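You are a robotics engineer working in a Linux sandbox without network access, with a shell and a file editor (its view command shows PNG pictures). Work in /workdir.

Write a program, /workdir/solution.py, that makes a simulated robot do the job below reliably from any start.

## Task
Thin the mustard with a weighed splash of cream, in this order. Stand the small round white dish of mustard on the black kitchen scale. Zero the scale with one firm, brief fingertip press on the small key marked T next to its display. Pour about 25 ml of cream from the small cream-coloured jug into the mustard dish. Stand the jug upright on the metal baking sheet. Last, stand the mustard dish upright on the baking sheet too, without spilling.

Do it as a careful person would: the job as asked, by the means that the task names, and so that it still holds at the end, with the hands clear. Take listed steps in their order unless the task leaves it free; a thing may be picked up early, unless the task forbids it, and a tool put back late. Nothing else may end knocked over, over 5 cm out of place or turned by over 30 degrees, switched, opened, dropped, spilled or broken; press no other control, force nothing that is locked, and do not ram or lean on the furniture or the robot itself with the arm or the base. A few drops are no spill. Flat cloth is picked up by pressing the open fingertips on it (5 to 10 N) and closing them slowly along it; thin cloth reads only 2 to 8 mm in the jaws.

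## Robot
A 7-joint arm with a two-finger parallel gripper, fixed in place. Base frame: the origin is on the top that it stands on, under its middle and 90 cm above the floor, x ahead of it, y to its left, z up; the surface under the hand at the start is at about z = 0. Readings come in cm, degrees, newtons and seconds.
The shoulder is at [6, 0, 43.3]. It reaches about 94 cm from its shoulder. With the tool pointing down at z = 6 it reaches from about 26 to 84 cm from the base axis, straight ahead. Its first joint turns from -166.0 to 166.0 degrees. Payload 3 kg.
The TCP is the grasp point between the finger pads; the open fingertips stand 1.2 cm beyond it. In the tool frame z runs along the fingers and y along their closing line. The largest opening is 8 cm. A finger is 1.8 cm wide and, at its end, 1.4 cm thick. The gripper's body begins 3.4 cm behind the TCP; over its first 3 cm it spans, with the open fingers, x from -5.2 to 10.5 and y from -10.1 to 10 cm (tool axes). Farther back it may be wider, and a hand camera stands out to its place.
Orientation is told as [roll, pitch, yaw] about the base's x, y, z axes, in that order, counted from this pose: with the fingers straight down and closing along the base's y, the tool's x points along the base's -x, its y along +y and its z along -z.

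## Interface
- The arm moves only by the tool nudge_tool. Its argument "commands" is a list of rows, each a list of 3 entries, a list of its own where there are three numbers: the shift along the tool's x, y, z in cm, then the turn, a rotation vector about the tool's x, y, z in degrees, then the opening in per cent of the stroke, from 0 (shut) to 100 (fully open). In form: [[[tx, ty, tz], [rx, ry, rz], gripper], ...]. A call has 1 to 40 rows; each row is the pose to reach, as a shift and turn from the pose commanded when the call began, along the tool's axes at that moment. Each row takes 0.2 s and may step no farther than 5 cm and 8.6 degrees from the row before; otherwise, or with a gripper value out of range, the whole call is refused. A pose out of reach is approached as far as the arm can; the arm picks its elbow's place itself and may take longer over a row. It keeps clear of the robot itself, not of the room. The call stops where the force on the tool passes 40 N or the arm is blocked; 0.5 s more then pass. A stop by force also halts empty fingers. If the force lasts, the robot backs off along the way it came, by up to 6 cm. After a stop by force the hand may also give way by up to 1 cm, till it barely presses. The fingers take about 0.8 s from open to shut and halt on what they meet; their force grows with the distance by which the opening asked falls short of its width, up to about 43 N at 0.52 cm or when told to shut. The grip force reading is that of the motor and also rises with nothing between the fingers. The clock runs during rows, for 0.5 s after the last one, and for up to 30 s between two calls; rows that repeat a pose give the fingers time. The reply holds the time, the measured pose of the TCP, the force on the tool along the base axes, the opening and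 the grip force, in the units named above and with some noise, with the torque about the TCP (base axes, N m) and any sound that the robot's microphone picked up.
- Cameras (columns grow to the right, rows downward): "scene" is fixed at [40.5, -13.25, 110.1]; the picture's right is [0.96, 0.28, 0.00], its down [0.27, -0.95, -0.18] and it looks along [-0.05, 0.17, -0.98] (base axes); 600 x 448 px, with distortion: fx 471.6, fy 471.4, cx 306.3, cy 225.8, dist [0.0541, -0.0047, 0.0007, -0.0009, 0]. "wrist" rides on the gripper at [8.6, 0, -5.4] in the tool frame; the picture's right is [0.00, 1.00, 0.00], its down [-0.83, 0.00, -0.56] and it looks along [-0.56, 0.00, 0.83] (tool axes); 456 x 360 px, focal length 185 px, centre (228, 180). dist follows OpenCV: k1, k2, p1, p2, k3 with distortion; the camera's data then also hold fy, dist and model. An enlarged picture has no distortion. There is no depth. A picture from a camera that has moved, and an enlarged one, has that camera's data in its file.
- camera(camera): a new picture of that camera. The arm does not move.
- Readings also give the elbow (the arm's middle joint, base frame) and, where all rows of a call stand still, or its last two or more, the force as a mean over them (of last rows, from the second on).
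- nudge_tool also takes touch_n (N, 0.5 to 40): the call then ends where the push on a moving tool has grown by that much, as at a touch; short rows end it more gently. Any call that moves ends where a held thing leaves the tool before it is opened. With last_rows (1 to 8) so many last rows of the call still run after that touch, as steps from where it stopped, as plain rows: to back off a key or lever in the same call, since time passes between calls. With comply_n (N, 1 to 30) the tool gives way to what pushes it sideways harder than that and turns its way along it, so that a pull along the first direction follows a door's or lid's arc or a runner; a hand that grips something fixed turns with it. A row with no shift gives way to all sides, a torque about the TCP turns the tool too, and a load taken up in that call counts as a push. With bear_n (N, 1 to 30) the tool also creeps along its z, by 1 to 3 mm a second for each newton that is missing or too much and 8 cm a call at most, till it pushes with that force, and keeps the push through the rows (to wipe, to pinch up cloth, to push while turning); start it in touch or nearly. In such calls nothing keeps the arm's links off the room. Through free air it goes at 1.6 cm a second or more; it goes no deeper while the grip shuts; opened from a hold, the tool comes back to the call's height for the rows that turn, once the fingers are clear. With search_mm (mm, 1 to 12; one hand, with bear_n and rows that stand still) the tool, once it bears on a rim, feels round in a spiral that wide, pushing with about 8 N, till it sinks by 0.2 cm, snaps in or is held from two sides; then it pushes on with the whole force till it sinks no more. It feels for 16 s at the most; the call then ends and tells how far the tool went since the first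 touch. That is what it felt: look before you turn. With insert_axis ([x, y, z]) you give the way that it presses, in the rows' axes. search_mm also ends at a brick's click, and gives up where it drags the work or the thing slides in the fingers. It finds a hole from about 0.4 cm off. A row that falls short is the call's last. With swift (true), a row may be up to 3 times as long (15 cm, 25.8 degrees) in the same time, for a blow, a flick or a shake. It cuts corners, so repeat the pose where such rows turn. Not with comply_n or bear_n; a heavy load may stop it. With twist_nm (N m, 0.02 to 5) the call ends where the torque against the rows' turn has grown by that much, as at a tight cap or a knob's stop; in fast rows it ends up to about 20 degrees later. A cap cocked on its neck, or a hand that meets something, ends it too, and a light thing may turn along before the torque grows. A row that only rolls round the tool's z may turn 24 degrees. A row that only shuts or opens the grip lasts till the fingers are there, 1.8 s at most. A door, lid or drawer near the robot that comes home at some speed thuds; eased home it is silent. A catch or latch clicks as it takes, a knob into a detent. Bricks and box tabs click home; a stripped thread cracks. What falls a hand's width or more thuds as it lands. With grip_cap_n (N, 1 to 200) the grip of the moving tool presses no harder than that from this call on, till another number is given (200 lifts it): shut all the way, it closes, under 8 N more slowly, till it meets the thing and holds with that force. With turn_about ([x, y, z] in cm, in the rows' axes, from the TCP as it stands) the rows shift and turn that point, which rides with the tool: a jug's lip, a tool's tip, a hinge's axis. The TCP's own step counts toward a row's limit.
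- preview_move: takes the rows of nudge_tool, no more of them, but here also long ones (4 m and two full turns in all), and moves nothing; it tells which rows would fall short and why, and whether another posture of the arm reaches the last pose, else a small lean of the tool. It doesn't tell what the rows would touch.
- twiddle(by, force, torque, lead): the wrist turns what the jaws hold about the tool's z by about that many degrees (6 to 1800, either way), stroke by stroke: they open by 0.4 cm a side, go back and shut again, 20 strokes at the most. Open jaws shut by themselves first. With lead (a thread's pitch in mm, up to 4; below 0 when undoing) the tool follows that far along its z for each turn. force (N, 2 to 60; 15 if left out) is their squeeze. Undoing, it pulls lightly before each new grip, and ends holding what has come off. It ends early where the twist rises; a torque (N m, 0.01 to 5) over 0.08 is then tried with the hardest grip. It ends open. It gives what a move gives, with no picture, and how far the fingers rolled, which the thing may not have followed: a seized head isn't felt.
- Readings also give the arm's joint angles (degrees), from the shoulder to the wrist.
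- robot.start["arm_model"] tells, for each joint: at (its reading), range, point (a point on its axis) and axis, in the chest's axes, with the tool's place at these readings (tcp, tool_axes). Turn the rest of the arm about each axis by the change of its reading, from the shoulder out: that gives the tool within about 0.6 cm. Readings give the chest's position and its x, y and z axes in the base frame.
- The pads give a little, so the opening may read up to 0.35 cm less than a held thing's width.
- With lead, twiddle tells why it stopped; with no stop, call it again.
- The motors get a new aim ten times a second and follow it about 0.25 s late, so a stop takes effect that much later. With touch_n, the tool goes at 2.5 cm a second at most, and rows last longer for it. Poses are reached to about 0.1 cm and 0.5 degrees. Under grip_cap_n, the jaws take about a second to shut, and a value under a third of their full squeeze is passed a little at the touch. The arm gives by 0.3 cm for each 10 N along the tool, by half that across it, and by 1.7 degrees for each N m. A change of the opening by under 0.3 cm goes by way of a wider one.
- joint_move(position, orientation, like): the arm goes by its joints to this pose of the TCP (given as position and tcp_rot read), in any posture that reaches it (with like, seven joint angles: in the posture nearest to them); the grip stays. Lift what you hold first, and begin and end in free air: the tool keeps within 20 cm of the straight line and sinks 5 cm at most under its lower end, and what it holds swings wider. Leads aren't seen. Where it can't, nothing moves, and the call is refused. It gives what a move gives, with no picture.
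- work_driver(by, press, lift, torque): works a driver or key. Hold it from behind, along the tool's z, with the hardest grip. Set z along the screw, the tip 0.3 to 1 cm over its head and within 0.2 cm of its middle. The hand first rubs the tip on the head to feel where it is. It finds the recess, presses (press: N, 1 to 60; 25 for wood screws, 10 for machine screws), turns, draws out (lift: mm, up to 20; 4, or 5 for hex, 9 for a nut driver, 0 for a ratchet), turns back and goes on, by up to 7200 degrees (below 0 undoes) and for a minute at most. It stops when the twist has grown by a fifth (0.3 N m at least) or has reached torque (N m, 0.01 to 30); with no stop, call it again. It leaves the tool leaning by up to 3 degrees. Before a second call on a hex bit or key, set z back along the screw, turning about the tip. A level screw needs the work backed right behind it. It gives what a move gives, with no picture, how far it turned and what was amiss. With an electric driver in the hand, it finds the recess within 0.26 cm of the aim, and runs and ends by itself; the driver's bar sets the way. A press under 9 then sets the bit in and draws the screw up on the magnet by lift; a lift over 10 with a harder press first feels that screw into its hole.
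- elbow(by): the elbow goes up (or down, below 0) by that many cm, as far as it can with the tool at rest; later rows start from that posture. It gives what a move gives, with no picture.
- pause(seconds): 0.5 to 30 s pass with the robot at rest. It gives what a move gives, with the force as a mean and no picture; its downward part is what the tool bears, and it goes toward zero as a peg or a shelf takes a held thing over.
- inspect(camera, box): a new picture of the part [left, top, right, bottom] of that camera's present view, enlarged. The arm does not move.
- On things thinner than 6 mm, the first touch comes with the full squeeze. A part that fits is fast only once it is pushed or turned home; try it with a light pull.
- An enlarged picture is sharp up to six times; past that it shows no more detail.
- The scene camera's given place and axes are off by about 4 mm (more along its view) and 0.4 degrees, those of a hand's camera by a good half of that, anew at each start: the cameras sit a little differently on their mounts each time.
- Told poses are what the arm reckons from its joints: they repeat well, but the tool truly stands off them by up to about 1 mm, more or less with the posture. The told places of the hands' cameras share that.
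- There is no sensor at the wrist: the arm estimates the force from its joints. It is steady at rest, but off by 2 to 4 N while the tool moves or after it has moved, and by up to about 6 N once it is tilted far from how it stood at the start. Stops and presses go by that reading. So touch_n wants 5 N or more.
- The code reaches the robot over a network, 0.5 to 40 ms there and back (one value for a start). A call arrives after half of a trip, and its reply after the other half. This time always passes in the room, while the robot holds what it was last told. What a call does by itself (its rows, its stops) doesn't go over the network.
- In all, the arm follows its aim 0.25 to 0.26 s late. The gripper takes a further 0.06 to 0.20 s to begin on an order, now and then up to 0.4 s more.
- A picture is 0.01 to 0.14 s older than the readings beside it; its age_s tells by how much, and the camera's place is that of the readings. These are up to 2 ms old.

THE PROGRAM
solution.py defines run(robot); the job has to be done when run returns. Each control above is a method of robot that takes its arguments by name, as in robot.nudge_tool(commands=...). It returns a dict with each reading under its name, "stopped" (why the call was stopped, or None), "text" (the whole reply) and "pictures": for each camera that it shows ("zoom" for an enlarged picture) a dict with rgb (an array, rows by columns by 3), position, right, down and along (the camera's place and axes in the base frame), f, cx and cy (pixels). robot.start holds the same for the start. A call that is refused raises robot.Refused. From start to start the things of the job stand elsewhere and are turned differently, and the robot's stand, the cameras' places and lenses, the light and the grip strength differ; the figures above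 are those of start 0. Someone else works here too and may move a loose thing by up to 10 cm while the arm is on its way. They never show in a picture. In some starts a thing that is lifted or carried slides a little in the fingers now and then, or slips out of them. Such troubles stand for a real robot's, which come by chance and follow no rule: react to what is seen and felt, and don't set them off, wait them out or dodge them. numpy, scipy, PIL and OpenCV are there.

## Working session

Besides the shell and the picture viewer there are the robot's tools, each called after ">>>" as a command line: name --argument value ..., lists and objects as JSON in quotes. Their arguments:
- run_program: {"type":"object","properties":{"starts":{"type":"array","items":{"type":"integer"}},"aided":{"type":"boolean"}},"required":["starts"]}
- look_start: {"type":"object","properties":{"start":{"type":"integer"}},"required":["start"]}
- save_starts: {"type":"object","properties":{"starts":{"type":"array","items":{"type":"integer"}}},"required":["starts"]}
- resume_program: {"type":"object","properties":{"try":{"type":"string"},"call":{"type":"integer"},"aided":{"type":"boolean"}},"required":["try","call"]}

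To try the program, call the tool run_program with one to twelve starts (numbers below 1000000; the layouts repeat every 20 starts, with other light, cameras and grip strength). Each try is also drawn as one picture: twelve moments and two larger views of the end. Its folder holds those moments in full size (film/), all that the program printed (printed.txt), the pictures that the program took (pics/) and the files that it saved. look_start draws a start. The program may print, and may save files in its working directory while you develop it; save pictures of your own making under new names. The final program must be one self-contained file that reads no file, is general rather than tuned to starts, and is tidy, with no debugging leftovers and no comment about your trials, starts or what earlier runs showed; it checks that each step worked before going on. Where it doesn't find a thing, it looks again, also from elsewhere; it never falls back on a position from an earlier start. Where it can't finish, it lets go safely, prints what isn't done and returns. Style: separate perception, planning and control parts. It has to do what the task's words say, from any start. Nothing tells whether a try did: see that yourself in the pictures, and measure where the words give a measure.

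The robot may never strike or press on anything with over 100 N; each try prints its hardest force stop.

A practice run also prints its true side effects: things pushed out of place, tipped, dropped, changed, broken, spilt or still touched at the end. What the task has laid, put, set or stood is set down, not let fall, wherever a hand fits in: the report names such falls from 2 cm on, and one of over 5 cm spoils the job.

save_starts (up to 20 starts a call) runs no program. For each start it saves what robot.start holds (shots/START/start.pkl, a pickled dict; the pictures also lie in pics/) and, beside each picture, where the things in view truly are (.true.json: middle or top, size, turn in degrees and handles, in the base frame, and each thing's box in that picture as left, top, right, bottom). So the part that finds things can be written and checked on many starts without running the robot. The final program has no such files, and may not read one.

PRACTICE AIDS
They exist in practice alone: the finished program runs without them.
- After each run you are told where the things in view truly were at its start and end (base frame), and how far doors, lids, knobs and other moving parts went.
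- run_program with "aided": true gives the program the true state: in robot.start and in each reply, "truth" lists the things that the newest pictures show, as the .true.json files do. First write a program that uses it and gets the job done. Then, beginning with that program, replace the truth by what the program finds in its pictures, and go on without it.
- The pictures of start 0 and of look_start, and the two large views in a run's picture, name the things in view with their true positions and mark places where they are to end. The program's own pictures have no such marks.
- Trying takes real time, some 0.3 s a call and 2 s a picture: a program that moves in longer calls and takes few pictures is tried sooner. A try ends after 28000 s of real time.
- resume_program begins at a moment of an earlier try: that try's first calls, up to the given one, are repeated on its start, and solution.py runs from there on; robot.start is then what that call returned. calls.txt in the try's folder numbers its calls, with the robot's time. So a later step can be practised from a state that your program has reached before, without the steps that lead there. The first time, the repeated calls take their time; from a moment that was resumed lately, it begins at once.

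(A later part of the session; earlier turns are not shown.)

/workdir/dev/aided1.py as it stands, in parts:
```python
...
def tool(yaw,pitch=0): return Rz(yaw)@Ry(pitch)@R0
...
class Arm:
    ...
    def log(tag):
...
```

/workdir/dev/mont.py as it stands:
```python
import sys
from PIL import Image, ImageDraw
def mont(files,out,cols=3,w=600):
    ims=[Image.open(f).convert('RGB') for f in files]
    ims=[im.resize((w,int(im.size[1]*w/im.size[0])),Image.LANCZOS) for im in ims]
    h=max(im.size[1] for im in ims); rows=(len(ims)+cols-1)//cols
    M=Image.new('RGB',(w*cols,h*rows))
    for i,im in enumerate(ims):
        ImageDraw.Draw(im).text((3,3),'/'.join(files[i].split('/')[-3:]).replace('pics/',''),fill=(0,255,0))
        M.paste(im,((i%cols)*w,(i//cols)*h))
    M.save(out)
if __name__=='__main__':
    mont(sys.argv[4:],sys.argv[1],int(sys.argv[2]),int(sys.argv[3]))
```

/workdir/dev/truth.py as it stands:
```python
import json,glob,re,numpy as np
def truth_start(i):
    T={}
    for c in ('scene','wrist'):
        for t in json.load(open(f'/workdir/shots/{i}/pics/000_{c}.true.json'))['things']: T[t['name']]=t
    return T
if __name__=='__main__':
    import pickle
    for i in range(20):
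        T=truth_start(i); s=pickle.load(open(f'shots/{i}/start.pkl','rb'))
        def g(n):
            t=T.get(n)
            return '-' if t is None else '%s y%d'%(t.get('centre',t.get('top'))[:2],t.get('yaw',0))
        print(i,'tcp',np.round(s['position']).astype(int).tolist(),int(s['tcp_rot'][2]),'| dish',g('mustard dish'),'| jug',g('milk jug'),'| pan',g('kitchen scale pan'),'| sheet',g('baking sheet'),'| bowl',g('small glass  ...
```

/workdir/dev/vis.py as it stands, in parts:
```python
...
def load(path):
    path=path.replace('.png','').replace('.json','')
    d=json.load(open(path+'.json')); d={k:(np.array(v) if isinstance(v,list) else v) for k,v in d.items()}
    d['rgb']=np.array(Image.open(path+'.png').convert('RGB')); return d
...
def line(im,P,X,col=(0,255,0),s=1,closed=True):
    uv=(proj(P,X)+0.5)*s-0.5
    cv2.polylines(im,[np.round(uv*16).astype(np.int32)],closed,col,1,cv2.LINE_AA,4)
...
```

View /tmp/m.png

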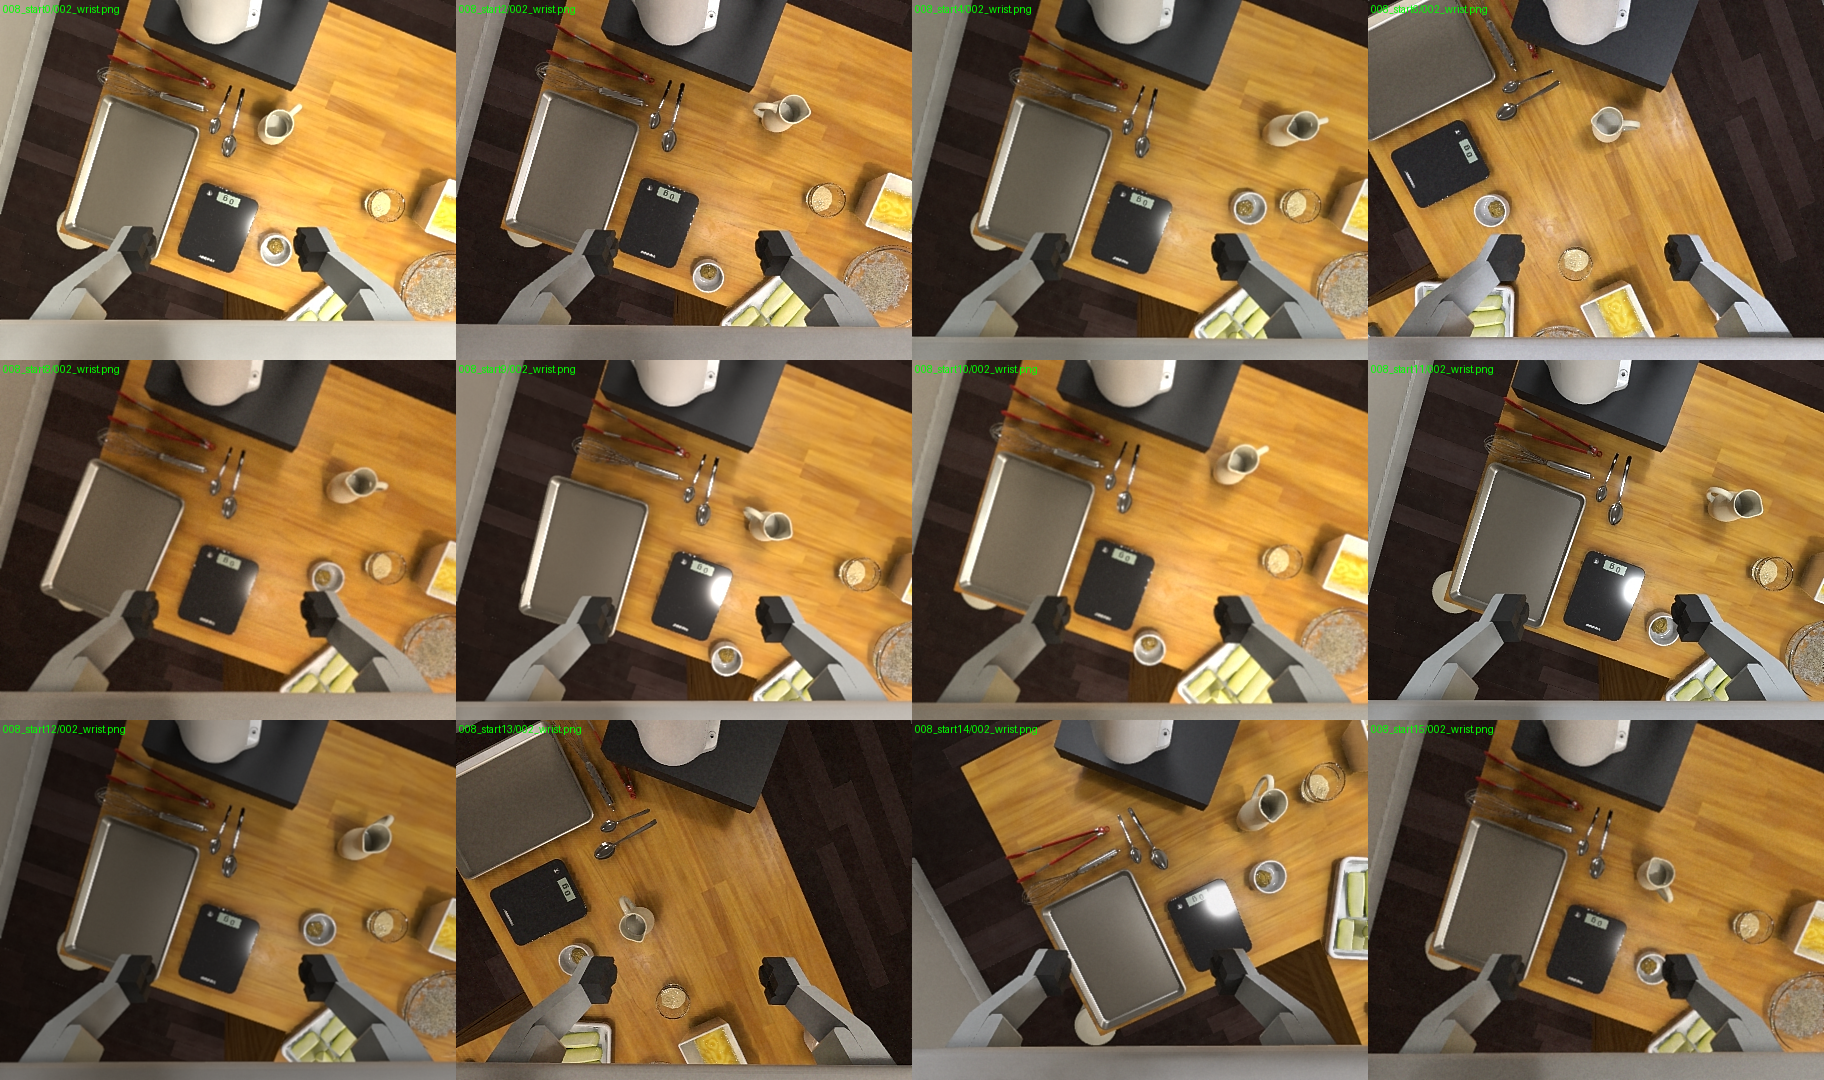

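```bash
cd /workdir; python3 dev/mont.py /tmp/m.png 4 456 runs/008_start0/pics/{005,009,013,019,027,030,037,062}_wrist.png runs/008_start2/pics/{037,044,074}_wrist.png runs/008_start0/pics/098_wrist.png; grep -v pour runs/008_start6/log.txt | cut -c1-100 | sed -n '12,32p'; cat runs/008_start0/calls.txt | head -12 | cut -c1-200
```

```text
 27.4 key [ 39.5 -23.3   4.1] w 0.0 g 21.4 q [-35, 37, 0, 146, -2, -3, 12]   
 29.9 press [ 39.5 -23.3   5.9] w 0.0 g 21.7 q [-35, 34, 0, 147, -2, -1, 11]   click
 32.0 up [ 39.4 -23.3  21.9] w 3.99 g 0.0 q [-35, 2, 0, 155, 0, 23, 10]   
 35.6 jug above [31.5 -1.6 19.4] w 3.99 g 0.1 q [-62, -65, 93, 174, 90, 65, 4]   
 36.8 jug down [31.4 -0.8 18.9] w 3.99 g 0.0 q [-61, -62, 93, 174, 90, 62, 18]   
 37.9 shut [31.4 -0.8 18.9] w 0.0 g 23.5 q [-61, -62, 93, 174, 90, 62, 18]  inhand [16.5 -1.3 13.9] 
 39.5 lift [31.2  0.1 18.5] w 0.0 g 23.8 q [-60, -55, 93, 174, 88, 55, 20]  inhand [15.6 -1.4 13.5] 
 45.0 carry [ 36.4 -19.5  14.6] w 0.0 g 24.6 q [-118, -68, 106, 153, 94, 63, -101]  inhand [ 3.6 35.
 47.8 carry [ 33.9 -32.4  13.4] w 0.0 g 24.3 q [-143, -74, 107, 141, 93, 67, -116]  inhand [-1.8 47.
 52.5 tilt [ 43.2 -30.2  16. ] w 0.0 g 24.1 q [-139, -84, 105, 118, 56, 77, -80]  inhand [ 0.2 47.6 
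 56.2 tilt [ 44.9 -29.8  15.8] w 0.0 g 24.6 q [-144, -84, 109, 106, 38, 84, -70]  inhand [-2.9 47.6 
 77.5 back [ 43.4 -30.2  16. ] w 0.0 g 24.0 q [-143, -72, 110, 119, 45, 69, -74]  inhand [ 0.2 47.6 
 81.2 back [ 33.8 -32.4  13.4] w 0.0 g 24.6 q [-153, -52, 116, 142, 82, 46, -116]  inhand [-2.1 47.6
 84.8 carry [ 17.1 -30.4  13. ] w 0.0 g 24.3 q [-158, -51, 113, 158, 94, 46, -84]  inhand [26.2 37.4
 86.5 put [ 17.  -30.5   9.4] w 0.0 g 24.0 q [-158, -64, 118, 155, 103, 55, -86]  inhand [26.3 37.3 
 88.2 put touch [ 17.  -30.4   8.4] w 0.0 g 24.3 q [-155, -72, 118, 154, 107, 61, -84]  inhand [26.3
 89.3 open [ 17.  -30.4   8.4] w 3.99 g 0.1 q [-155, -72, 118, 154, 107, 61, -84]  inhand [26.3 37.3
 91.5 up [ 17.  -30.4  18.4] w 3.99 g 0.0 q [-144, -67, 97, 162, 89, 66, -79]   
 92.8 up [ 17.  -30.4  24.5] w 3.99 g 0.1 q [-138, -68, 84, 163, 77, 71, -75]   
 96.5 dish above [ 49.5 -30.9  13.8] w 2.41 g 0.1 q [-144, -75, 108, 122, 86, 67, -38]   
 98.9 dish down [ 49.5 -30.9   4.7] w 2.41 g 0.0 q [-149, -81, 118, 116, 94, 61, -40]   
1 3.5 s nudge_tool
2 3.6 s camera
3 3.6 s camera
4 7.5 s nudge_tool
5 7.6 s camera
6 9.9 s nudge_tool
7 11.0 s nudge_tool
8 11.1 s camera
9 13.0 s nudge_tool
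10 16.1 s nudge_tool
11 16.1 s camera
12 17.4 s nudge_tool
```

View /tmp/m.png

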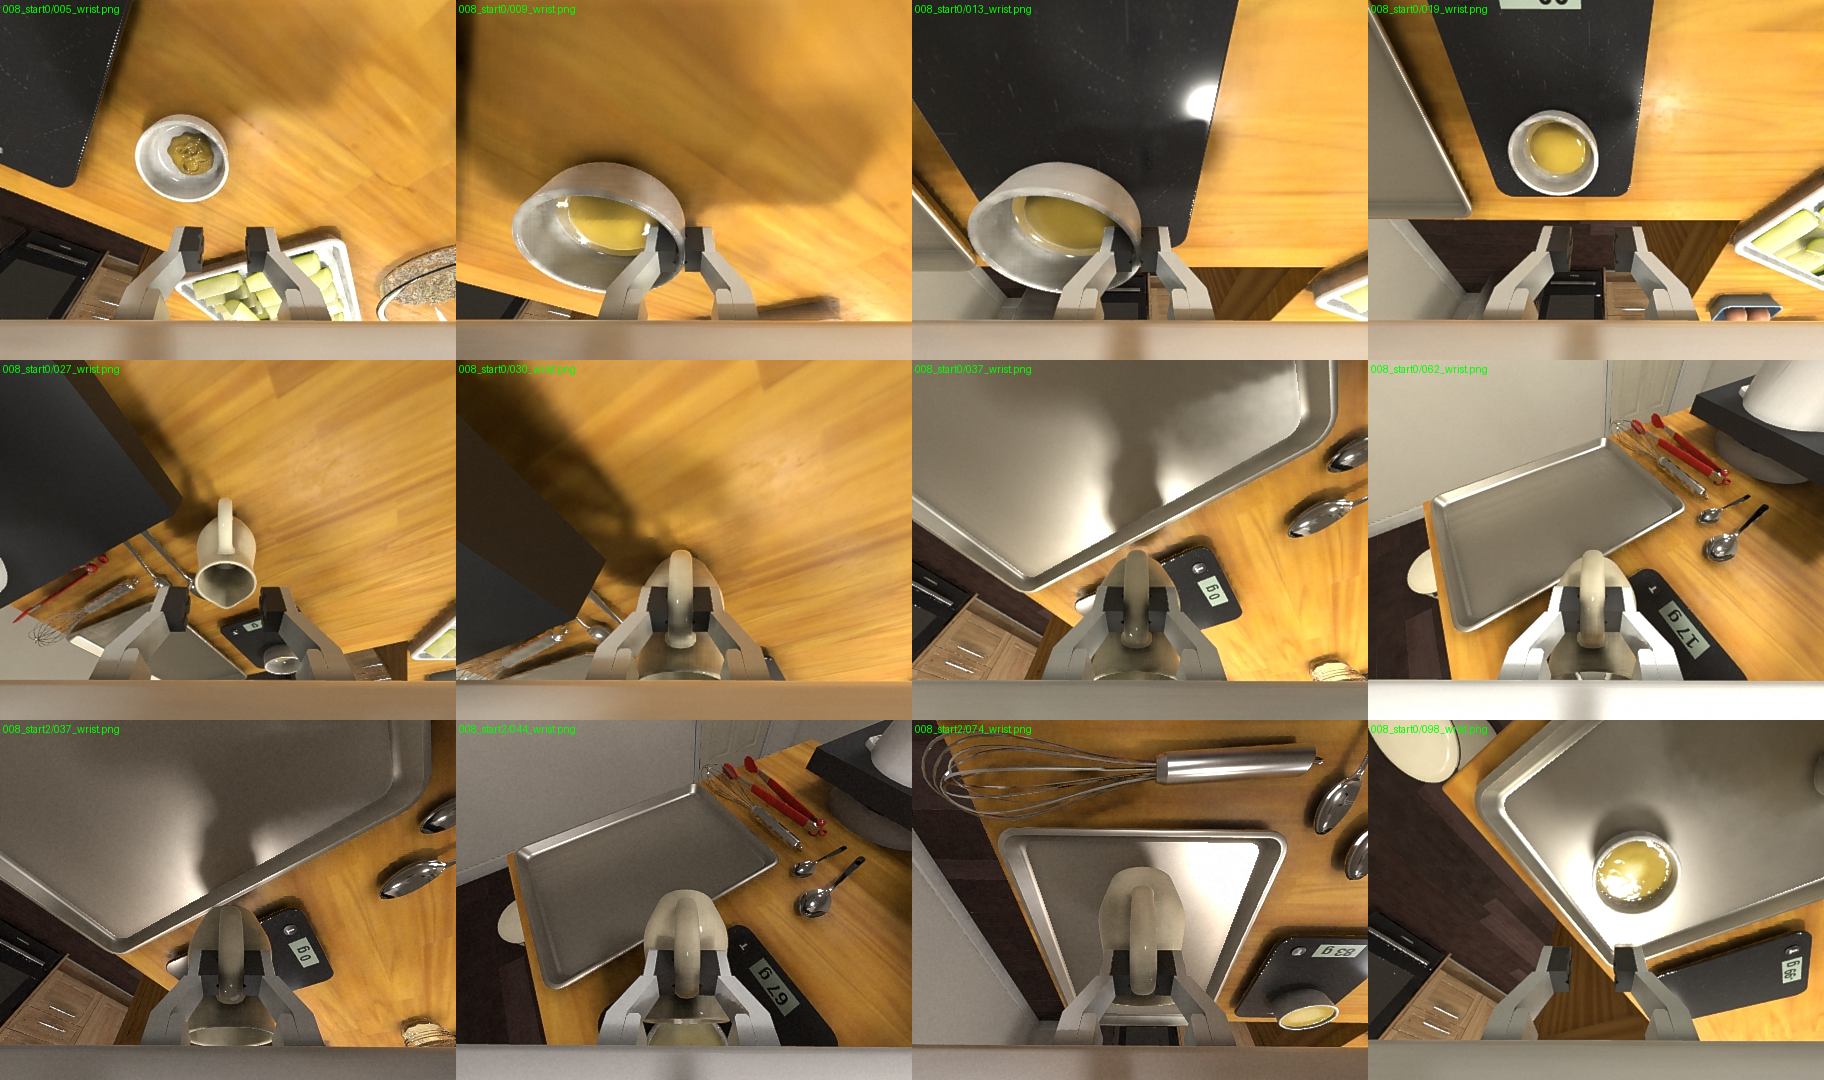

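```bash
cd /workdir; cat > dev/kin.py <<'E'
import numpy as np, pickle
from scipy.spatial.transform import Rotation as Rot
from scipy.optimize import least_squares
s=pickle.load(open('/workdir/shots/0/start.pkl','rb')); M=s['arm_model']; CH=np.array(s['chest position'])
AT=np.array(M['at']); PT=np.array(M['point']); AX=np.array(M['axis']); RG=np.array(M['range'])
def fk(q):
    R=np.eye(3); t=np.zeros(3); pts=[]; axs=[]
    for i in range(7):
        p=R@PT[i]+t; a=R@AX[i]; pts.append(p); axs.append(a)
        Q=Rot.from_rotvec(a/np.linalg.norm(a)*np.radians(q[i]-AT[i])).as_matrix(); R=Q@R; t=Q@(t-p)+p
    return R@np.array(M['tcp'])+t+CH, R@np.array(M['tool_axes']).T, np.array(pts)+CH
def ik(p,R,q0,w=0.01,free7=False):
    def res(q):
        a,b,_=fk(q); return np.r_[a-p,Rot.from_matrix(b@R.T).as_rotvec(degrees=True)*0.5,w*(q-q0)*np.array([1,1,1,1,1,1,0.1])]
    lo,hi=RG[:,0].copy(),RG[:,1].copy()
    if free7: lo[6],hi[6]=-999,999
    r=least_squares(res,np.clip(q0,lo+1,hi-1),bounds=(lo,hi)); return r.x,np.linalg.norm(r.fun[:6])
if __name__=='__main__':
    import sys; sys.path.insert(0,'/workdir/dev')
    from lib0 import tool
    print(fk([0,0,0,90,0,90,0])[0])
    for z in (3,8,11,13.5,17,22,28,35):
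        out=[]
        for r in (22,24,25.4,27,29,32,36):
            best=None
            for sw in (0,30,60):
                q,e=ik(np.array([6+r,0,z]),tool(0),np.array([sw,20,-sw,160,0,10,0.]),w=0.002,free7=True)
                if best is None or e<best[1]-0.03: best=(q,e)
            out.append('%4.1f %s'%(best[1],np.round(best[0][[0,1,2,3,4,5,6]]).astype(int).tolist()))
        print('z',z); print('   '+'\n   '.join('r%s %s'%(r,o) for r,o in zip((22,24,25.4,27,29,32,36),out)))
E
python3 dev/kin.py
```

```text
[6.14717149e+01 7.94662281e-03 6.24621027e+01]
z 3
   r22  0.0 [55, 44, -27, 156, 131, 24, -98]
   r24  0.0 [0, 43, 0, 168, 0, -30, 0]
   r25.4  0.0 [0, 41, 0, 166, 0, -28, 0]
   r27  0.0 [0, 40, 0, 164, 0, -25, 0]
   r29  0.0 [0, 39, 0, 162, 0, -21, 0]
   r32  0.0 [0, 39, 0, 158, 0, -16, 0]
   r36  0.0 [0, 38, 0, 152, 0, -11, 0]
z 8
   r22  0.0 [-27, 35, 33, 174, 38, -30, -34]
   r24  0.0 [-8, 28, 11, 174, 14, -23, -11]
   r25.4  0.0 [0, 27, 0, 173, 0, -20, 0]
   r27  0.0 [0, 27, 0, 170, 0, -17, 0]
   r29  0.0 [0, 26, 0, 168, 0, -14, 0]
   r32  0.0 [0, 26, 0, 163, 0, -10, 0]
   r36  0.0 [0, 27, 0, 157, 0, -4, 0]
z 11
   r22  0.0 [-41, 32, 51, 174, 60, -28, -51]
   r24  0.0 [-26, 23, 37, 174, 47, -18, -37]
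   r25.4  0.0 [-15, 19, 24, 174, 33, -14, -25]
   r27  0.0 [0, 17, 0, 173, 0, -11, 0]
   r29  0.0 [0, 18, 0, 170, 0, -8, 0]
   r32  0.0 [0, 19, 0, 166, 0, -4, 0]
   r36  0.0 [0, 20, 0, 159, 0, 0, 0]
z 13.5
   r22  0.0 [24, 12, -1, 168, 106, 0, -83]
   r24  0.0 [10, 12, 11, 168, 92, -2, -72]
   r25.4  0.0 [-12, 11, 27, 174, 52, -6, -38]
   r27  0.0 [-4, 10, 14, 174, 33, -4, -23]
   r29  0.0 [0, 10, 0, 172, 0, -3, 0]
   r32  0.0 [0, 12, 0, 168, 0, 0, 0]
   r36  0.0 [0, 15, 0, 161, 0, 5, 0]
z 17
   r22  0.0 [-65, 27, 81, 169, 103, -28, -90]
   r24  0.3 [117, 42, -84, 174, 90, 42, -54]
   r25.4  0.0 [112, 16, -89, 174, 72, 17, -48]
   r27  0.0 [105, 11, -87, 173, 60, 13, -41]
   r29  0.0 [74, -2, -81, 174, -19, 7, 13]
   r32  0.0 [0, 2, 0, 169, 0, 8, 0]
   r36  0.0 [0, 6, 0, 163, 0, 11, 0]
z 22
   r22  3.1 [-56, -95, 92, 174, 90, 97, -50]
   r24  1.5 [-56, -89, 91, 174, 90, 90, -50]
   r25.4  0.4 [-56, -83, 90, 174, 88, 83, -50]
   r27  0.0 [-51, -38, 72, 174, 65, 41, -42]
   r29  0.0 [-35, -20, 46, 174, 37, 24, -24]
   r32  0.0 [0, -11, 0, 171, 0, 20, 0]
   r36  0.0 [0, -5, 0, 164, 0, 21, 0]
z 28
   r22  2.2 [-57, -99, 75, 174, 74, 102, -51]
   r24  0.7 [-57, -99, 76, 174, 77, 101, -51]
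   r25.4  0.0 [-54, -84, 73, 174, 72, 85, -48]
   r27  0.0 [-42, -53, 57, 174, 54, 56, -36]
   r29  0.0 [18, -33, -24, 174, -21, 39, 14]
   r32  0.0 [0, -24, 0, 170, 0, 35, 0]
   r36  0.0 [0, -17, 0, 163, 0, 34, 0]
z 35
   r22  0.0 [-52, -95, 54, 174, 55, 98, -47]
   r24  0.0 [37, -71, -42, 174, -41, 75, 33]
   r25.4  0.0 [21, -57, -26, 174, -24, 63, 19]
   r27  0.0 [0, -49, 0, 173, 0, 56, 0]
   r29  0.0 [0, -43, 0, 170, 0, 53, 0]
   r32  0.0 [0, -36, 0, 165, 0, 50, 0]
   r36  0.0 [0, -27, 0, 159, 0, 48, 0]
```

```bash
cd /workdir; python3 dev/mont.py /tmp/m.png 3 600 runs/002_start0/pics/009_zoom.png runs/002_start0/pics/027_zoom.png runs/004_start16/pics/099*.png runs/004_start16/pics/104*.png runs/008_start0/pics/030_wrist.png runs/008_start0/pics/084_wrist.png; grep -n "jug" runs/002_start0/printed.txt | head -3 | cut -c1-300
```

```text
2:{'mustard dish': {'name': 'mustard dish', 'centre': [52.8, 33.8, 1.6], 'size': [8.4, 8.4, 3.1], 'yaw': -176.0, 'tilt': 0, 'foot_top_z': [0.0, 3.1]}, 'kitchen scale pan': {'name': 'kitchen scale pan', 'top': [54.8, 17.0, 1.8], 'size': [14.6, 14.0], 'yaw': -90.0}, 'kitchen scale tare button': {'name
```

View /tmp/m.png

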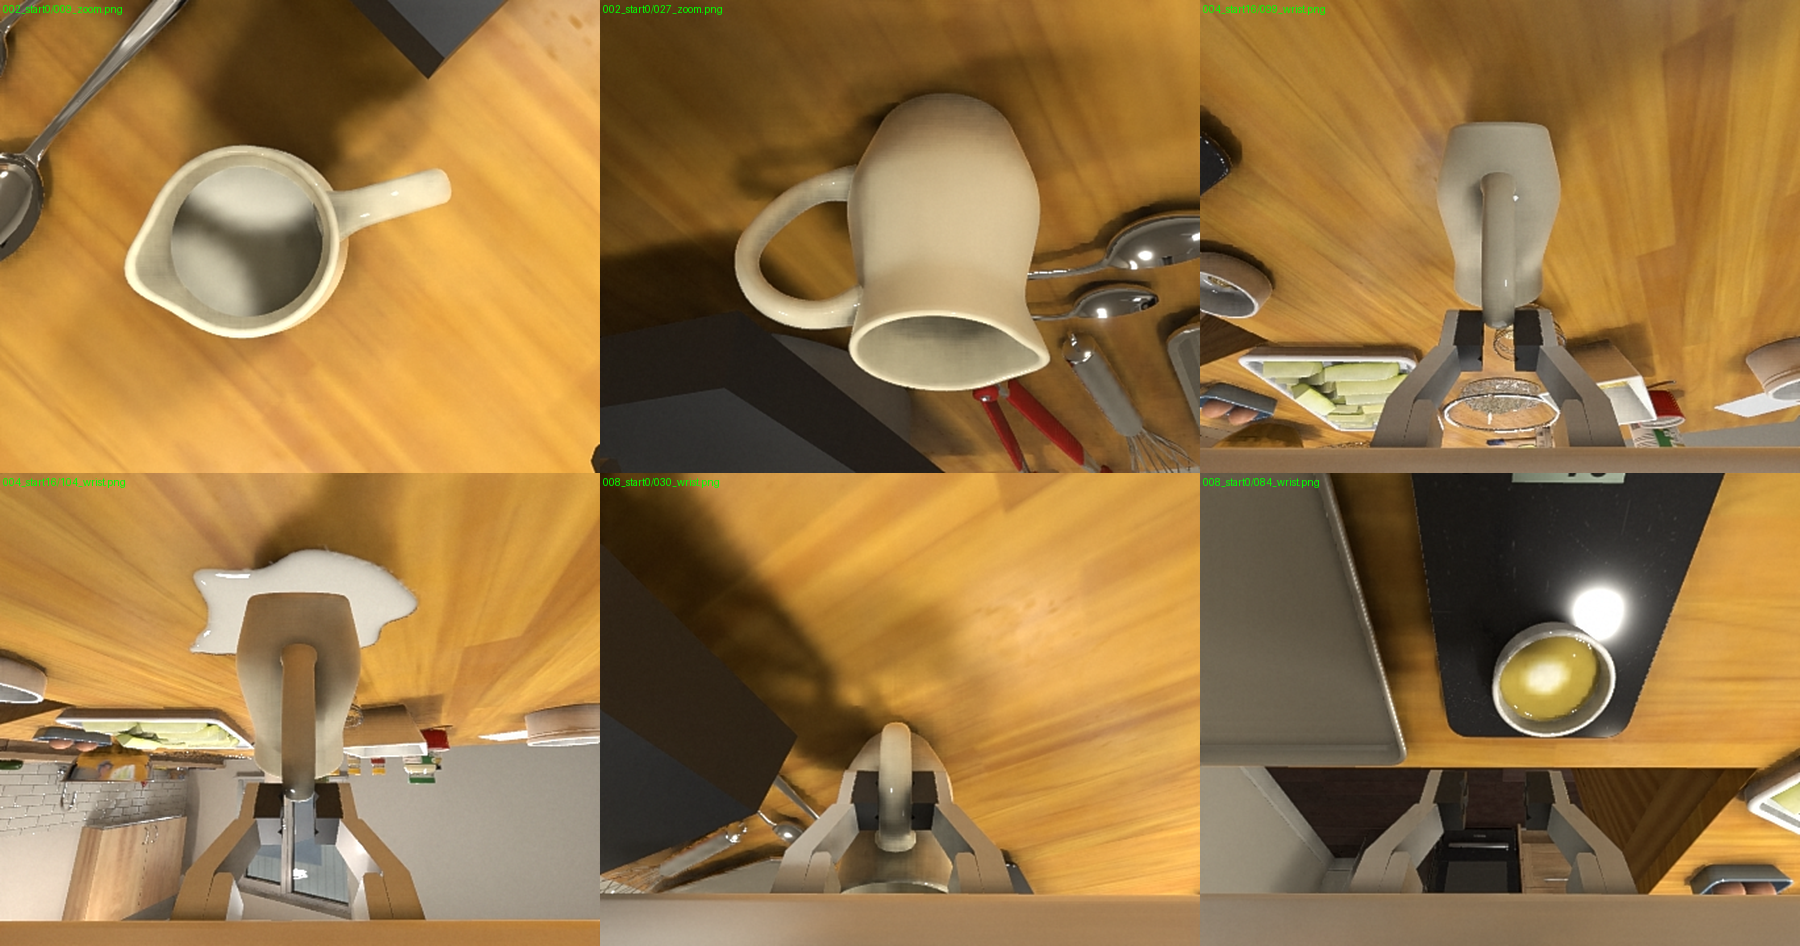

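```bash
cd /workdir; cat > dev/p0_head.py <<'E'
"""Thin the mustard with a weighed splash of cream.

The file has four parts: the shapes of the things, perception (pictures in, poses and weights out),
planning (grasps, places and routes) and control (the arm, and the job's steps with their checks).
Lengths are in cm, angles in degrees and places in the base frame, unless a name says otherwise.
"""
from dataclasses import dataclass
from functools import cached_property
from itertools import product

import cv2
import numpy as np
from scipy.spatial.transform import Rotation

UP = np.array([0.0, 0.0, 1.0])
FLAT = np.array([1.0, 1.0, 0.0])


def heading(angle):
    """The level unit vector(s) at this angle from the base's x axis."""
    a = np.radians(angle)
    return np.stack([np.cos(a), np.sin(a), np.zeros_like(a)], -1)


def bearing(vector):
    return np.degrees(np.arctan2(vector[..., 1], vector[..., 0]))


def span(vector):
    """The level length of the vector(s)."""
    return np.hypot(vector[..., 0], vector[..., 1])


def wrap(angle):
    return (angle + 180.0) % 360.0 - 180.0


def turned(yaw, pitch=0.0):
    """Rotation(s) that dip the x axis by pitch and then swing it round the vertical by yaw."""
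    yaw, pitch = np.broadcast_arrays(np.radians(yaw), np.radians(pitch))
    cy, sy, cp, sp = np.cos(yaw), np.sin(yaw), np.cos(pitch), np.sin(pitch)
    rows = [[cy * cp, -sy, cy * sp], [sy * cp, cy, sy * sp], [-sp, np.zeros_like(sp), cp]]
    return np.stack([np.stack(row, -1) for row in rows], -2)


@dataclass(frozen=True, eq=False)
class Pose:
    """A frame: its origin p, its yaw and its pitch. Calling it carries its own points over into the outer frame."""
    p: np.ndarray
    yaw: float = 0.0
    pitch: float = 0.0

    @cached_property
    def axes(self):
        return turned(self.yaw, self.pitch)

    def __call__(self, points):
        return np.asarray(points) @ self.axes.T + self.p

    def own(self, points):
        """Points of the outer frame, told in this one."""
        return (np.asarray(points) - self.p) @ self.axes

    def shifted(self, by):
        return Pose(self.p + by, self.yaw, self.pitch)
E
cat > dev/p1_shapes.py <<'E'


# ---------------------------------------------------------------------------------------------------------------------
# Shapes. Each thing's frame has its origin in the middle of its foot, with z up.
# ---------------------------------------------------------------------------------------------------------------------

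def ring(radius, z, count=48):
    """A closed level curve; radius is one number, or one for each of the count + 1 points."""
    return heading(np.linspace(0.0, 360.0, count + 1)) * np.reshape(radius, (-1, 1)) + z * UP


def dense(corners, step):
    """The line through these corners, as points about one step apart."""
    corners = np.asarray(corners, float)
    run = np.r_[0.0, np.cumsum(np.linalg.norm(np.diff(corners, axis=0), axis=1))]
    at = np.linspace(0.0, run[-1], int(run[-1] / step) + 2)
    return np.stack([np.interp(at, run, column) for column in corners.T], -1)


def oblong(length, width, corner, z, step):
    """A closed level oblong with round corners, running anticlockwise."""
    arcs = [heading(np.linspace(0.0, 90.0, 7) + 90.0 * k) * corner + [sx * (length / 2 - corner), sy * (width / 2 - corner), z]
            for k, (sx, sy) in enumerate([(1, 1), (-1, 1), (-1, -1), (1, -1)])]
    return dense(np.vstack(arcs + [arcs[0][:1]]), step)


def box(xs, ys, zs):
    return np.array(list(product(xs, ys, zs)), float)


def strokes(curves):
    """The curves cut into short strokes: an array of [start, end] pairs. Gaps (NaN) are left out."""
    pairs = np.vstack([np.stack([curve[:-1], curve[1:]], 1) for curve in curves])
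    return pairs[np.isfinite(pairs).all(axis=(1, 2))]


class Vessel:
    """A hollow body of revolution, given by pairs of height and outer radius."""

    def __init__(self, profile):
        self.zs, self.radii = dense(profile, 0.45).T

    def contours(self, eye):
        """The curves along which the outer wall turns away from an eye."""
        cosine = (self.radii - np.gradient(self.radii, self.zs) * (self.zs - eye[2])) / max(span(eye), 1e-3)
        half = np.degrees(np.arccos(np.where(np.abs(cosine) < 1, cosine, np.nan)))
        return [heading(bearing(eye) + side * half) * self.radii[:, None] + self.zs[:, None] * UP for side in (1, -1)]

    def in_sight(self, pairs, eye):
        """Those strokes that the body does not hide from an eye."""
        middles = pairs.mean(1)
        toward = (eye - middles) / np.linalg.norm(eye - middles, axis=1, keepdims=True)
        rays = middles[:, None] + toward[:, None] * np.arange(0.4, 11.0, 0.4)[:, None]
        inside = span(rays) < np.interp(rays[..., 2], self.zs, self.radii, left=0.0, right=0.0) - 0.06
        return pairs[~inside.any(1)]


class Dish(Vessel):
    name, height, radius = "mustard dish", 3.1, 4.2
    yaws = [0.0]

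    def __init__(self):
        super().__init__([(0.0, 2.9), (0.6, 3.45), (1.5, 3.9), (2.95, 4.2)])
        self.rim = strokes([ring(4.18, 3.0), ring(3.86, 3.05)])
        self.hulls = [np.vstack([ring(4.2, 3.1, 12), ring(3.6, 0.0, 12)])]

    def outline(self, eye):
        body = strokes(self.contours(eye) + [ring(self.radii[0], 0.0, 32)])
        return np.vstack([self.rim, self.in_sight(body, eye)])


class Jug(Vessel):
    """Its x axis runs from the handle to the spout."""
    name, height, radius = "jug", 10.0, 3.85
    yaws = [0.0]
    lip = np.array([3.8, 0.0, 9.9])
    handle_half_width, handle_half_thickness = 0.6, 0.45

    def __init__(self):
        super().__init__([(0.0, 2.7), (1.6, 3.4), (3.3, 3.75), (5.5, 3.4), (8.3, 2.92), (9.85, 3.07)])
        spout = 0.78 * np.exp(-(wrap(np.linspace(0.0, 360.0, 49)) / 26.0) ** 2)
        self.rim = strokes([ring(3.06 + spout, 9.88), ring(2.77 + spout, 9.93)])
        self.handle = dense([(-r, 0.0, z) for r, z in [(3.3, 8.4), (4.5, 8.6), (5.3, 8.6), (6.3, 8.2), (7.1, 7.3), (7.5, 6.2),
                                                       (7.3, 5.0), (6.5, 3.7), (5.5, 2.9), (4.0, 2.6)]], 0.4)
        self.hulls = [np.vstack([ring(3.85, 10.0, 12), ring(3.85, 0.0, 12)]), box((-7.9, -3), (-0.7, 0.7), (2.2, 9.1))]

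    def handle_contours(self, eye):
        along = np.gradient(self.handle, axis=0)
        side = np.array([0.0, 1.0, 0.0])
        outward = np.cross(along / np.linalg.norm(along, axis=1, keepdims=True), side)
        toward = eye - self.handle
        angle = np.arctan2(self.handle_half_thickness * (toward @ side), -self.handle_half_width * (toward * outward).sum(1))
        offset = (self.handle_half_width * np.cos(angle)[:, None] * side
                  + self.handle_half_thickness * np.sin(angle)[:, None] * outward)
        return [self.handle + offset, self.handle - offset]

    def outline(self, eye):
        body = strokes(self.contours(eye) + self.handle_contours(eye) + [ring(self.radii[0], 0.0, 32)])
        return np.vstack([self.rim, self.in_sight(body, eye)])


class Scale:
    """Its x axis runs from the display to the far end."""
    name, height = "scale", 1.8
    yaws = np.arange(0.0, 360.0, 4.0)
    size = (22.0, 16.7)
    pan = np.array([1.8, 0.0, 1.8])
    key = np.array([-8.6, -5.5, 2.1])
    display = np.array([-8.6, 0.0, 1.8])
    display_size = (2.4, 5.98)

    def __init__(self):
        self.top = strokes([oblong(*self.size, 1.2, 1.8, 1.0)])
        self.window = strokes([oblong(*self.display_size, 0.01, 0.0, 0.35) + self.display])
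        self.rim = np.vstack([self.top, self.window])
        self.hulls = [box((-11.0, 11.0), (-8.35, 8.35), (0.0, 1.8))]

    def outline(self, eye):
        facing = np.cross(self.top[:, 1] - self.top[:, 0], eye - self.top[:, 0])[:, 2] < 0
        return np.vstack([self.top - 1.5 * UP * facing[:, None, None], self.window])


class Sheet:
    """Its x axis runs along its length."""
    name, height = "baking sheet", 1.8
    yaws = np.arange(0.0, 180.0, 2.0)
    floor, floor_size = 0.4, (35.5, 23.5)

    def __init__(self):
        self.rim = strokes([oblong(39.0, 27.0, 2.5, 1.7, 1.2)])
        self.hulls = [box((-19.5, 19.5), (-13.5, 13.5), (0.0, 1.8))]

    def outline(self, eye):
        return np.vstack([self.rim, strokes([oblong(*self.floor_size, 1.0, self.floor, 1.2)])])


DISH, JUG, SCALE, SHEET = Dish(), Jug(), Scale(), Sheet()
E
cat > dev/p2_perception.py <<'E'


# ---------------------------------------------------------------------------------------------------------------------
# Perception
# ---------------------------------------------------------------------------------------------------------------------

def edge_field(rgb):
    """For each pixel, how clear an edge is (0 to about 1) and twice the angle of its normal, as two channels."""
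    shade = cv2.GaussianBlur(np.log(rgb + 25.0), (0, 0), 0.7)
    slope = (cv2.Sobel(shade, -1, 1, 0) + 1j * cv2.Sobel(shade, -1, 0, 1)) / 8
    square = (slope ** 2).mean(2)
    strength = np.abs(square).astype(np.float32)
    field = square / (0.5 * strength + cv2.GaussianBlur(strength, (0, 0), 2.0) + 0.018 ** 2)
    return np.dstack([field.real, field.imag]).astype(np.float32)


class View:
    """A picture with its camera. Hulls (convex clouds of points) that stand in the way are masked out."""

    def __init__(self, picture, hulls=()):
        self.rgb = np.asarray(picture["rgb"], np.float32)
        self.eye = np.asarray(picture["position"], float)
        self.axes = np.array([picture["right"], picture["down"], picture["along"]], float)
        self.f, self.centre = picture["f"], np.array([picture["cx"], picture["cy"]])
        self.clear = np.ones(self.rgb.shape[:2], np.float32)
        for hull in hulls:
            cv2.fillConvexPoly(self.clear, cv2.convexHull(np.round(self.pixels(hull)).astype(np.int32)), 0.0)
        self.fields = {}

    def pixels(self, points):
        seen = (np.asarray(points) - self.eye) @ self.axes.T
        return seen[..., :2] / np.maximum(seen[..., 2:], 0.05) * self.f + self.centre

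    def sample(self, image, points):
        """The image's values at a two-dimensional array of points; zero outside the picture."""
        return cv2.remap(image, self.pixels(points).astype(np.float32), None, cv2.INTER_LINEAR)

    def field(self, blur):
        if not self.fields:
            self.fields[0] = edge_field(self.rgb) * self.clear[..., None]
        if blur not in self.fields:
            self.fields[blur] = cv2.GaussianBlur(self.fields[0], (0, 0), blur)
        return self.fields[blur]

    def agreement(self, pairs, blur=0):
        """For sets of strokes (sets x strokes x 2 x 3): how well each stroke lies on an edge that runs its way."""
        ends = self.pixels(pairs)
        run = (ends[..., 1, :] - ends[..., 0, :]) @ [1, 1j]
        twice = (run / np.maximum(np.abs(run), 1e-6)) ** 2
        field = cv2.remap(self.field(blur), ends.mean(-2).astype(np.float32), None, cv2.INTER_LINEAR)
        return -(field[..., 0] * twice.real + field[..., 1] * twice.imag)
E
cat > dev/dv.py <<'E'
import sys,json,glob,re,time,numpy as np,cv2
from PIL import Image
sys.path.insert(0,'/workdir/dev')
from vis import load
from truth import truth_start
for f in sorted(glob.glob('/workdir/dev/p[0-9]_*.py')): exec(compile(open(f).read(),f,'exec'))
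def true_poses(i):
    T=truth_start(i%20); o={}
    d=T['mustard dish']; o['dish']=Pose(np.array(d['centre'])*FLAT,0.)
    j=T['milk jug']; o['jug']=Pose(np.array(j['centre'])*FLAT-2.0*heading(j['yaw']),j['yaw']-180.)
    s=T['kitchen scale pan']; o['scale']=Pose(np.array(s['top'])*FLAT-1.8*heading(s['yaw']+90.),s['yaw']+90.)
    s=T['baking sheet']; o['sheet']=Pose(np.array(s['top'])*FLAT,float(s['yaw']))
    return o
def draw(im,v,pairs,s,col=(0,255,0)):
    for a,b in (v.pixels(pairs)+0.5)*s-0.5:
        m=(a+b)/2; a=m+(a-m)*0.6; b=m+(b-m)*0.6
        if np.abs(m).max()<1e4: cv2.line(im,tuple(np.round(a*16).astype(int).tolist()),tuple(np.round(b*16).astype(int).tolist()),col,1,cv2.LINE_AA,4)
def show(v,items,s=2,crop=True,size=None,mask=False,pad=15):
    rgb=v.rgb*(0.6+0.4*v.clear[...,None]) if mask else v.rgb
    if crop:
        P=np.vstack([v.pixels(pose(sh.outline(pose.own(v.eye)))).reshape(-1,2) for sh,pose in items]); lo=np.maximum(P.min(0)-pad,0); hi=np.minimum(P.max(0)+pad,v.rgb.shape[1::-1])
        if size: s=size/max(hi-lo)
    im=cv2.resize(np.clip(rgb,0,255).astype(np.uint8),None,fx=s,fy=s,interpolation=cv2.INTER_CUBIC)
    for sh,pose in items: draw(im,v,pose(sh.outline(pose.own(v.eye))),s)
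    if crop: lo=(lo*s).astype(int); hi=(hi*s).astype(int); im=im[lo[1]:hi[1],lo[0]:hi[0]]
    return im
def tile(ims,cols,out='/tmp/m.png',labels=None):
    h=max(i.shape[0] for i in ims); w=max(i.shape[1] for i in ims); M=np.zeros((h*((len(ims)+cols-1)//cols),w*cols,3),np.uint8)
    for k,i in enumerate(ims):
        y,x=k//cols*h,k%cols*w; M[y:y+i.shape[0],x:x+i.shape[1]]=i if i.ndim==3 else i[...,None]
        if labels: cv2.putText(M,str(labels[k]),(x+3,y+14),0,0.5,(0,255,255),1,cv2.LINE_AA)
    Image.fromarray(M).save(out)
E
cat > /tmp/t.py <<'E'
exec(open('/workdir/dev/dv.py').read())
T=true_poses(0); ims=[]
for f,sh,n in [('002_start0/pics/009_zoom',JUG,'jug'),('002_start0/pics/027_zoom',JUG,'jug'),('008_start0/pics/030_wrist',JUG,'jug'),('008_start0/pics/005_wrist',DISH,'dish'),('008_start0/pics/009_wrist',DISH,'dish'),('008_start0/pics/037_wrist',SHEET,'sheet')]:
    v=View(load('runs/'+f)); ims.append(show(v,[(sh,T[n])],size=560))
tile(ims,3)
E
python3 /tmp/t.py
```

```text
(no output)
```

View /tmp/m.png

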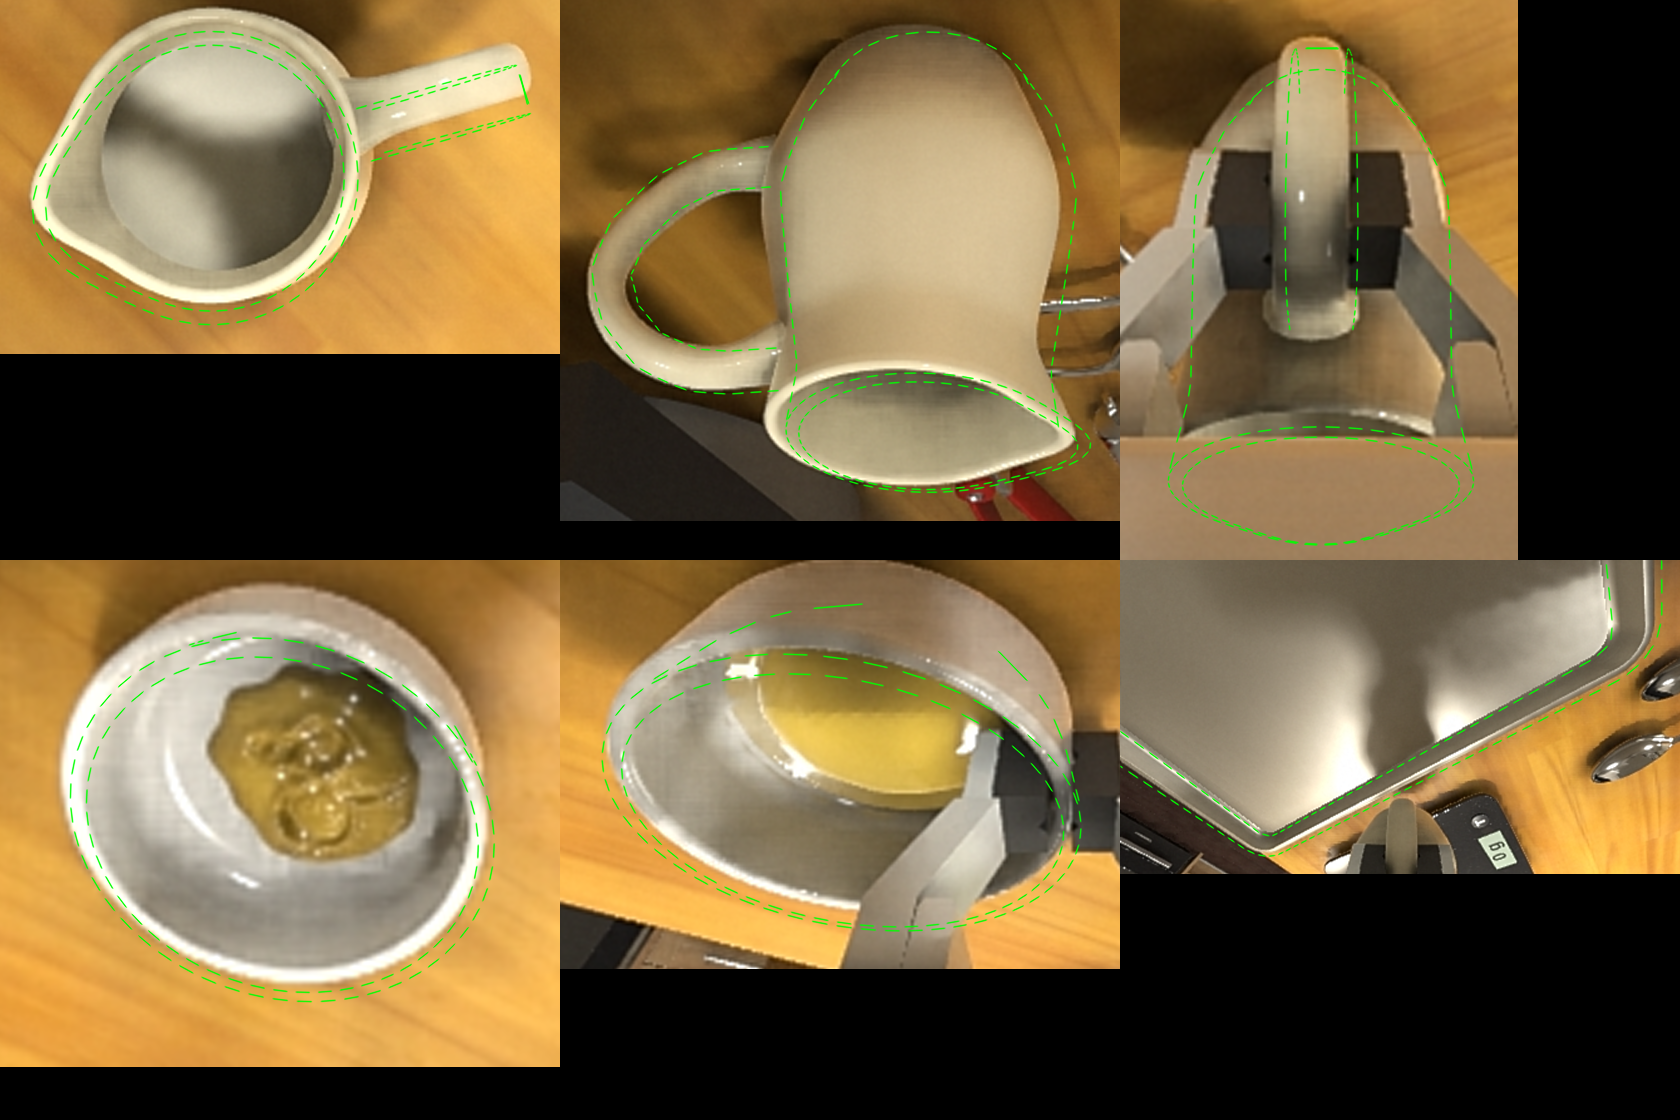

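```bash
cd /workdir; cat >> dev/dv.py <<'E'
def corrected(pic,e):
    p=dict(pic); A=np.array([pic['right'],pic['down'],pic['along']]); p['position']=pic['position']+np.array(e[:3])@A
    B=Rotation.from_rotvec(e[3:6],degrees=True).as_matrix().T@A; p['right'],p['down'],p['along']=B; return p
def tool_of(pic):
    "tool origin and axes (columns) from a wrist picture's camera"
    r,d,a=pic['right'],pic['down'],pic['along']; n=np.hypot(.56,.83); s,c=.56/n,.83/n
    x=-c*d-s*a; z=-s*d+c*a; R=np.stack([x,r,z],1); return pic['position']-R@np.array([8.6,0,-5.4]),R
E
cat > /tmp/t.py <<'E'
exec(open('/workdir/dev/dv.py').read())
print(np.load('dev/cal0.npy'))
e=np.load('dev/cal0.npy')
T=true_poses(0); ims=[]
for f,sh,n in [('002_start0/pics/009_zoom',JUG,'jug'),('002_start0/pics/027_zoom',JUG,'jug'),('008_start0/pics/030_wrist',JUG,'jug'),('008_start0/pics/005_wrist',DISH,'dish'),('008_start0/pics/009_wrist',DISH,'dish'),('008_start0/pics/037_wrist',SHEET,'sheet')]:
    v=View(corrected(load('runs/'+f),[0.295,0.337,-0.04,-0.015,-0.217,0.051])); ims.append(show(v,[(sh,T[n])],size=560))
tile(ims,3)
for f in sorted(glob.glob('runs/002_start0/pics/*.json')):
    p=load(f); print(f[-16:],np.round(p['position'],1),np.round(p['along'],2),round(p['f']))
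E
python3 /tmp/t.py
```

```text
[ 0.29463409  0.33668373 -0.03992063 -0.01469578 -0.21733714  0.05053133]
s/000_scene.json [ 40.5 -13.2 110.1] [-0.05  0.17 -0.98] 472
s/000_wrist.json [14.8 38.9 35. ] [ 0.56 -0.   -0.83] 185
s/001_scene.json [ 40.5 -13.2 110.1] [-0.05  0.17 -0.98] 472
cs/002_zoom.json [ 40.5 -13.2 110.1] [-0.05  0.17 -0.98] 2744
s/003_scene.json [ 40.5 -13.2 110.1] [-0.05  0.17 -0.98] 472
cs/004_zoom.json [ 40.5 -13.2 110.1] [-0.05  0.17 -0.98] 3643
s/005_scene.json [ 40.5 -13.2 110.1] [-0.05  0.17 -0.98] 472
cs/006_zoom.json [ 40.5 -13.2 110.1] [-0.05  0.17 -0.98] 2067
s/008_wrist.json [21.8 22.1 35.1] [ 0.  0. -1.] 185
cs/009_zoom.json [21.8 22.2 35.1] [ 0.  0. -1.] 600
s/011_wrist.json [52.8 33.8 25.7] [-0.  0. -1.] 185
cs/012_zoom.json [52.8 33.8 25.7] [-0.  0. -1.] 724
s/015_wrist.json [49.6 14.3 29.9] [ 0.01 -0.01 -1.  ] 185
cs/016_zoom.json [49.6 14.3 29.9] [ 0.01 -0.01 -1.  ] 388
s/017_wrist.json [49.6 14.3 29.9] [ 0.01 -0.01 -1.  ] 185
cs/018_zoom.json [49.6 14.3 29.9] [ 0.01 -0.01 -1.  ] 844
s/020_wrist.json [34.7 33.9 17.5] [ 0.76  0.   -0.66] 185
cs/021_zoom.json [34.7 33.9 17.5] [ 0.76  0.   -0.66] 724
s/026_wrist.json [33.4 44.4 21.9] [-0.34 -0.77 -0.54] 185
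cs/027_zoom.json [33.4 44.4 21.9] [-0.34 -0.77 -0.54] 606
```

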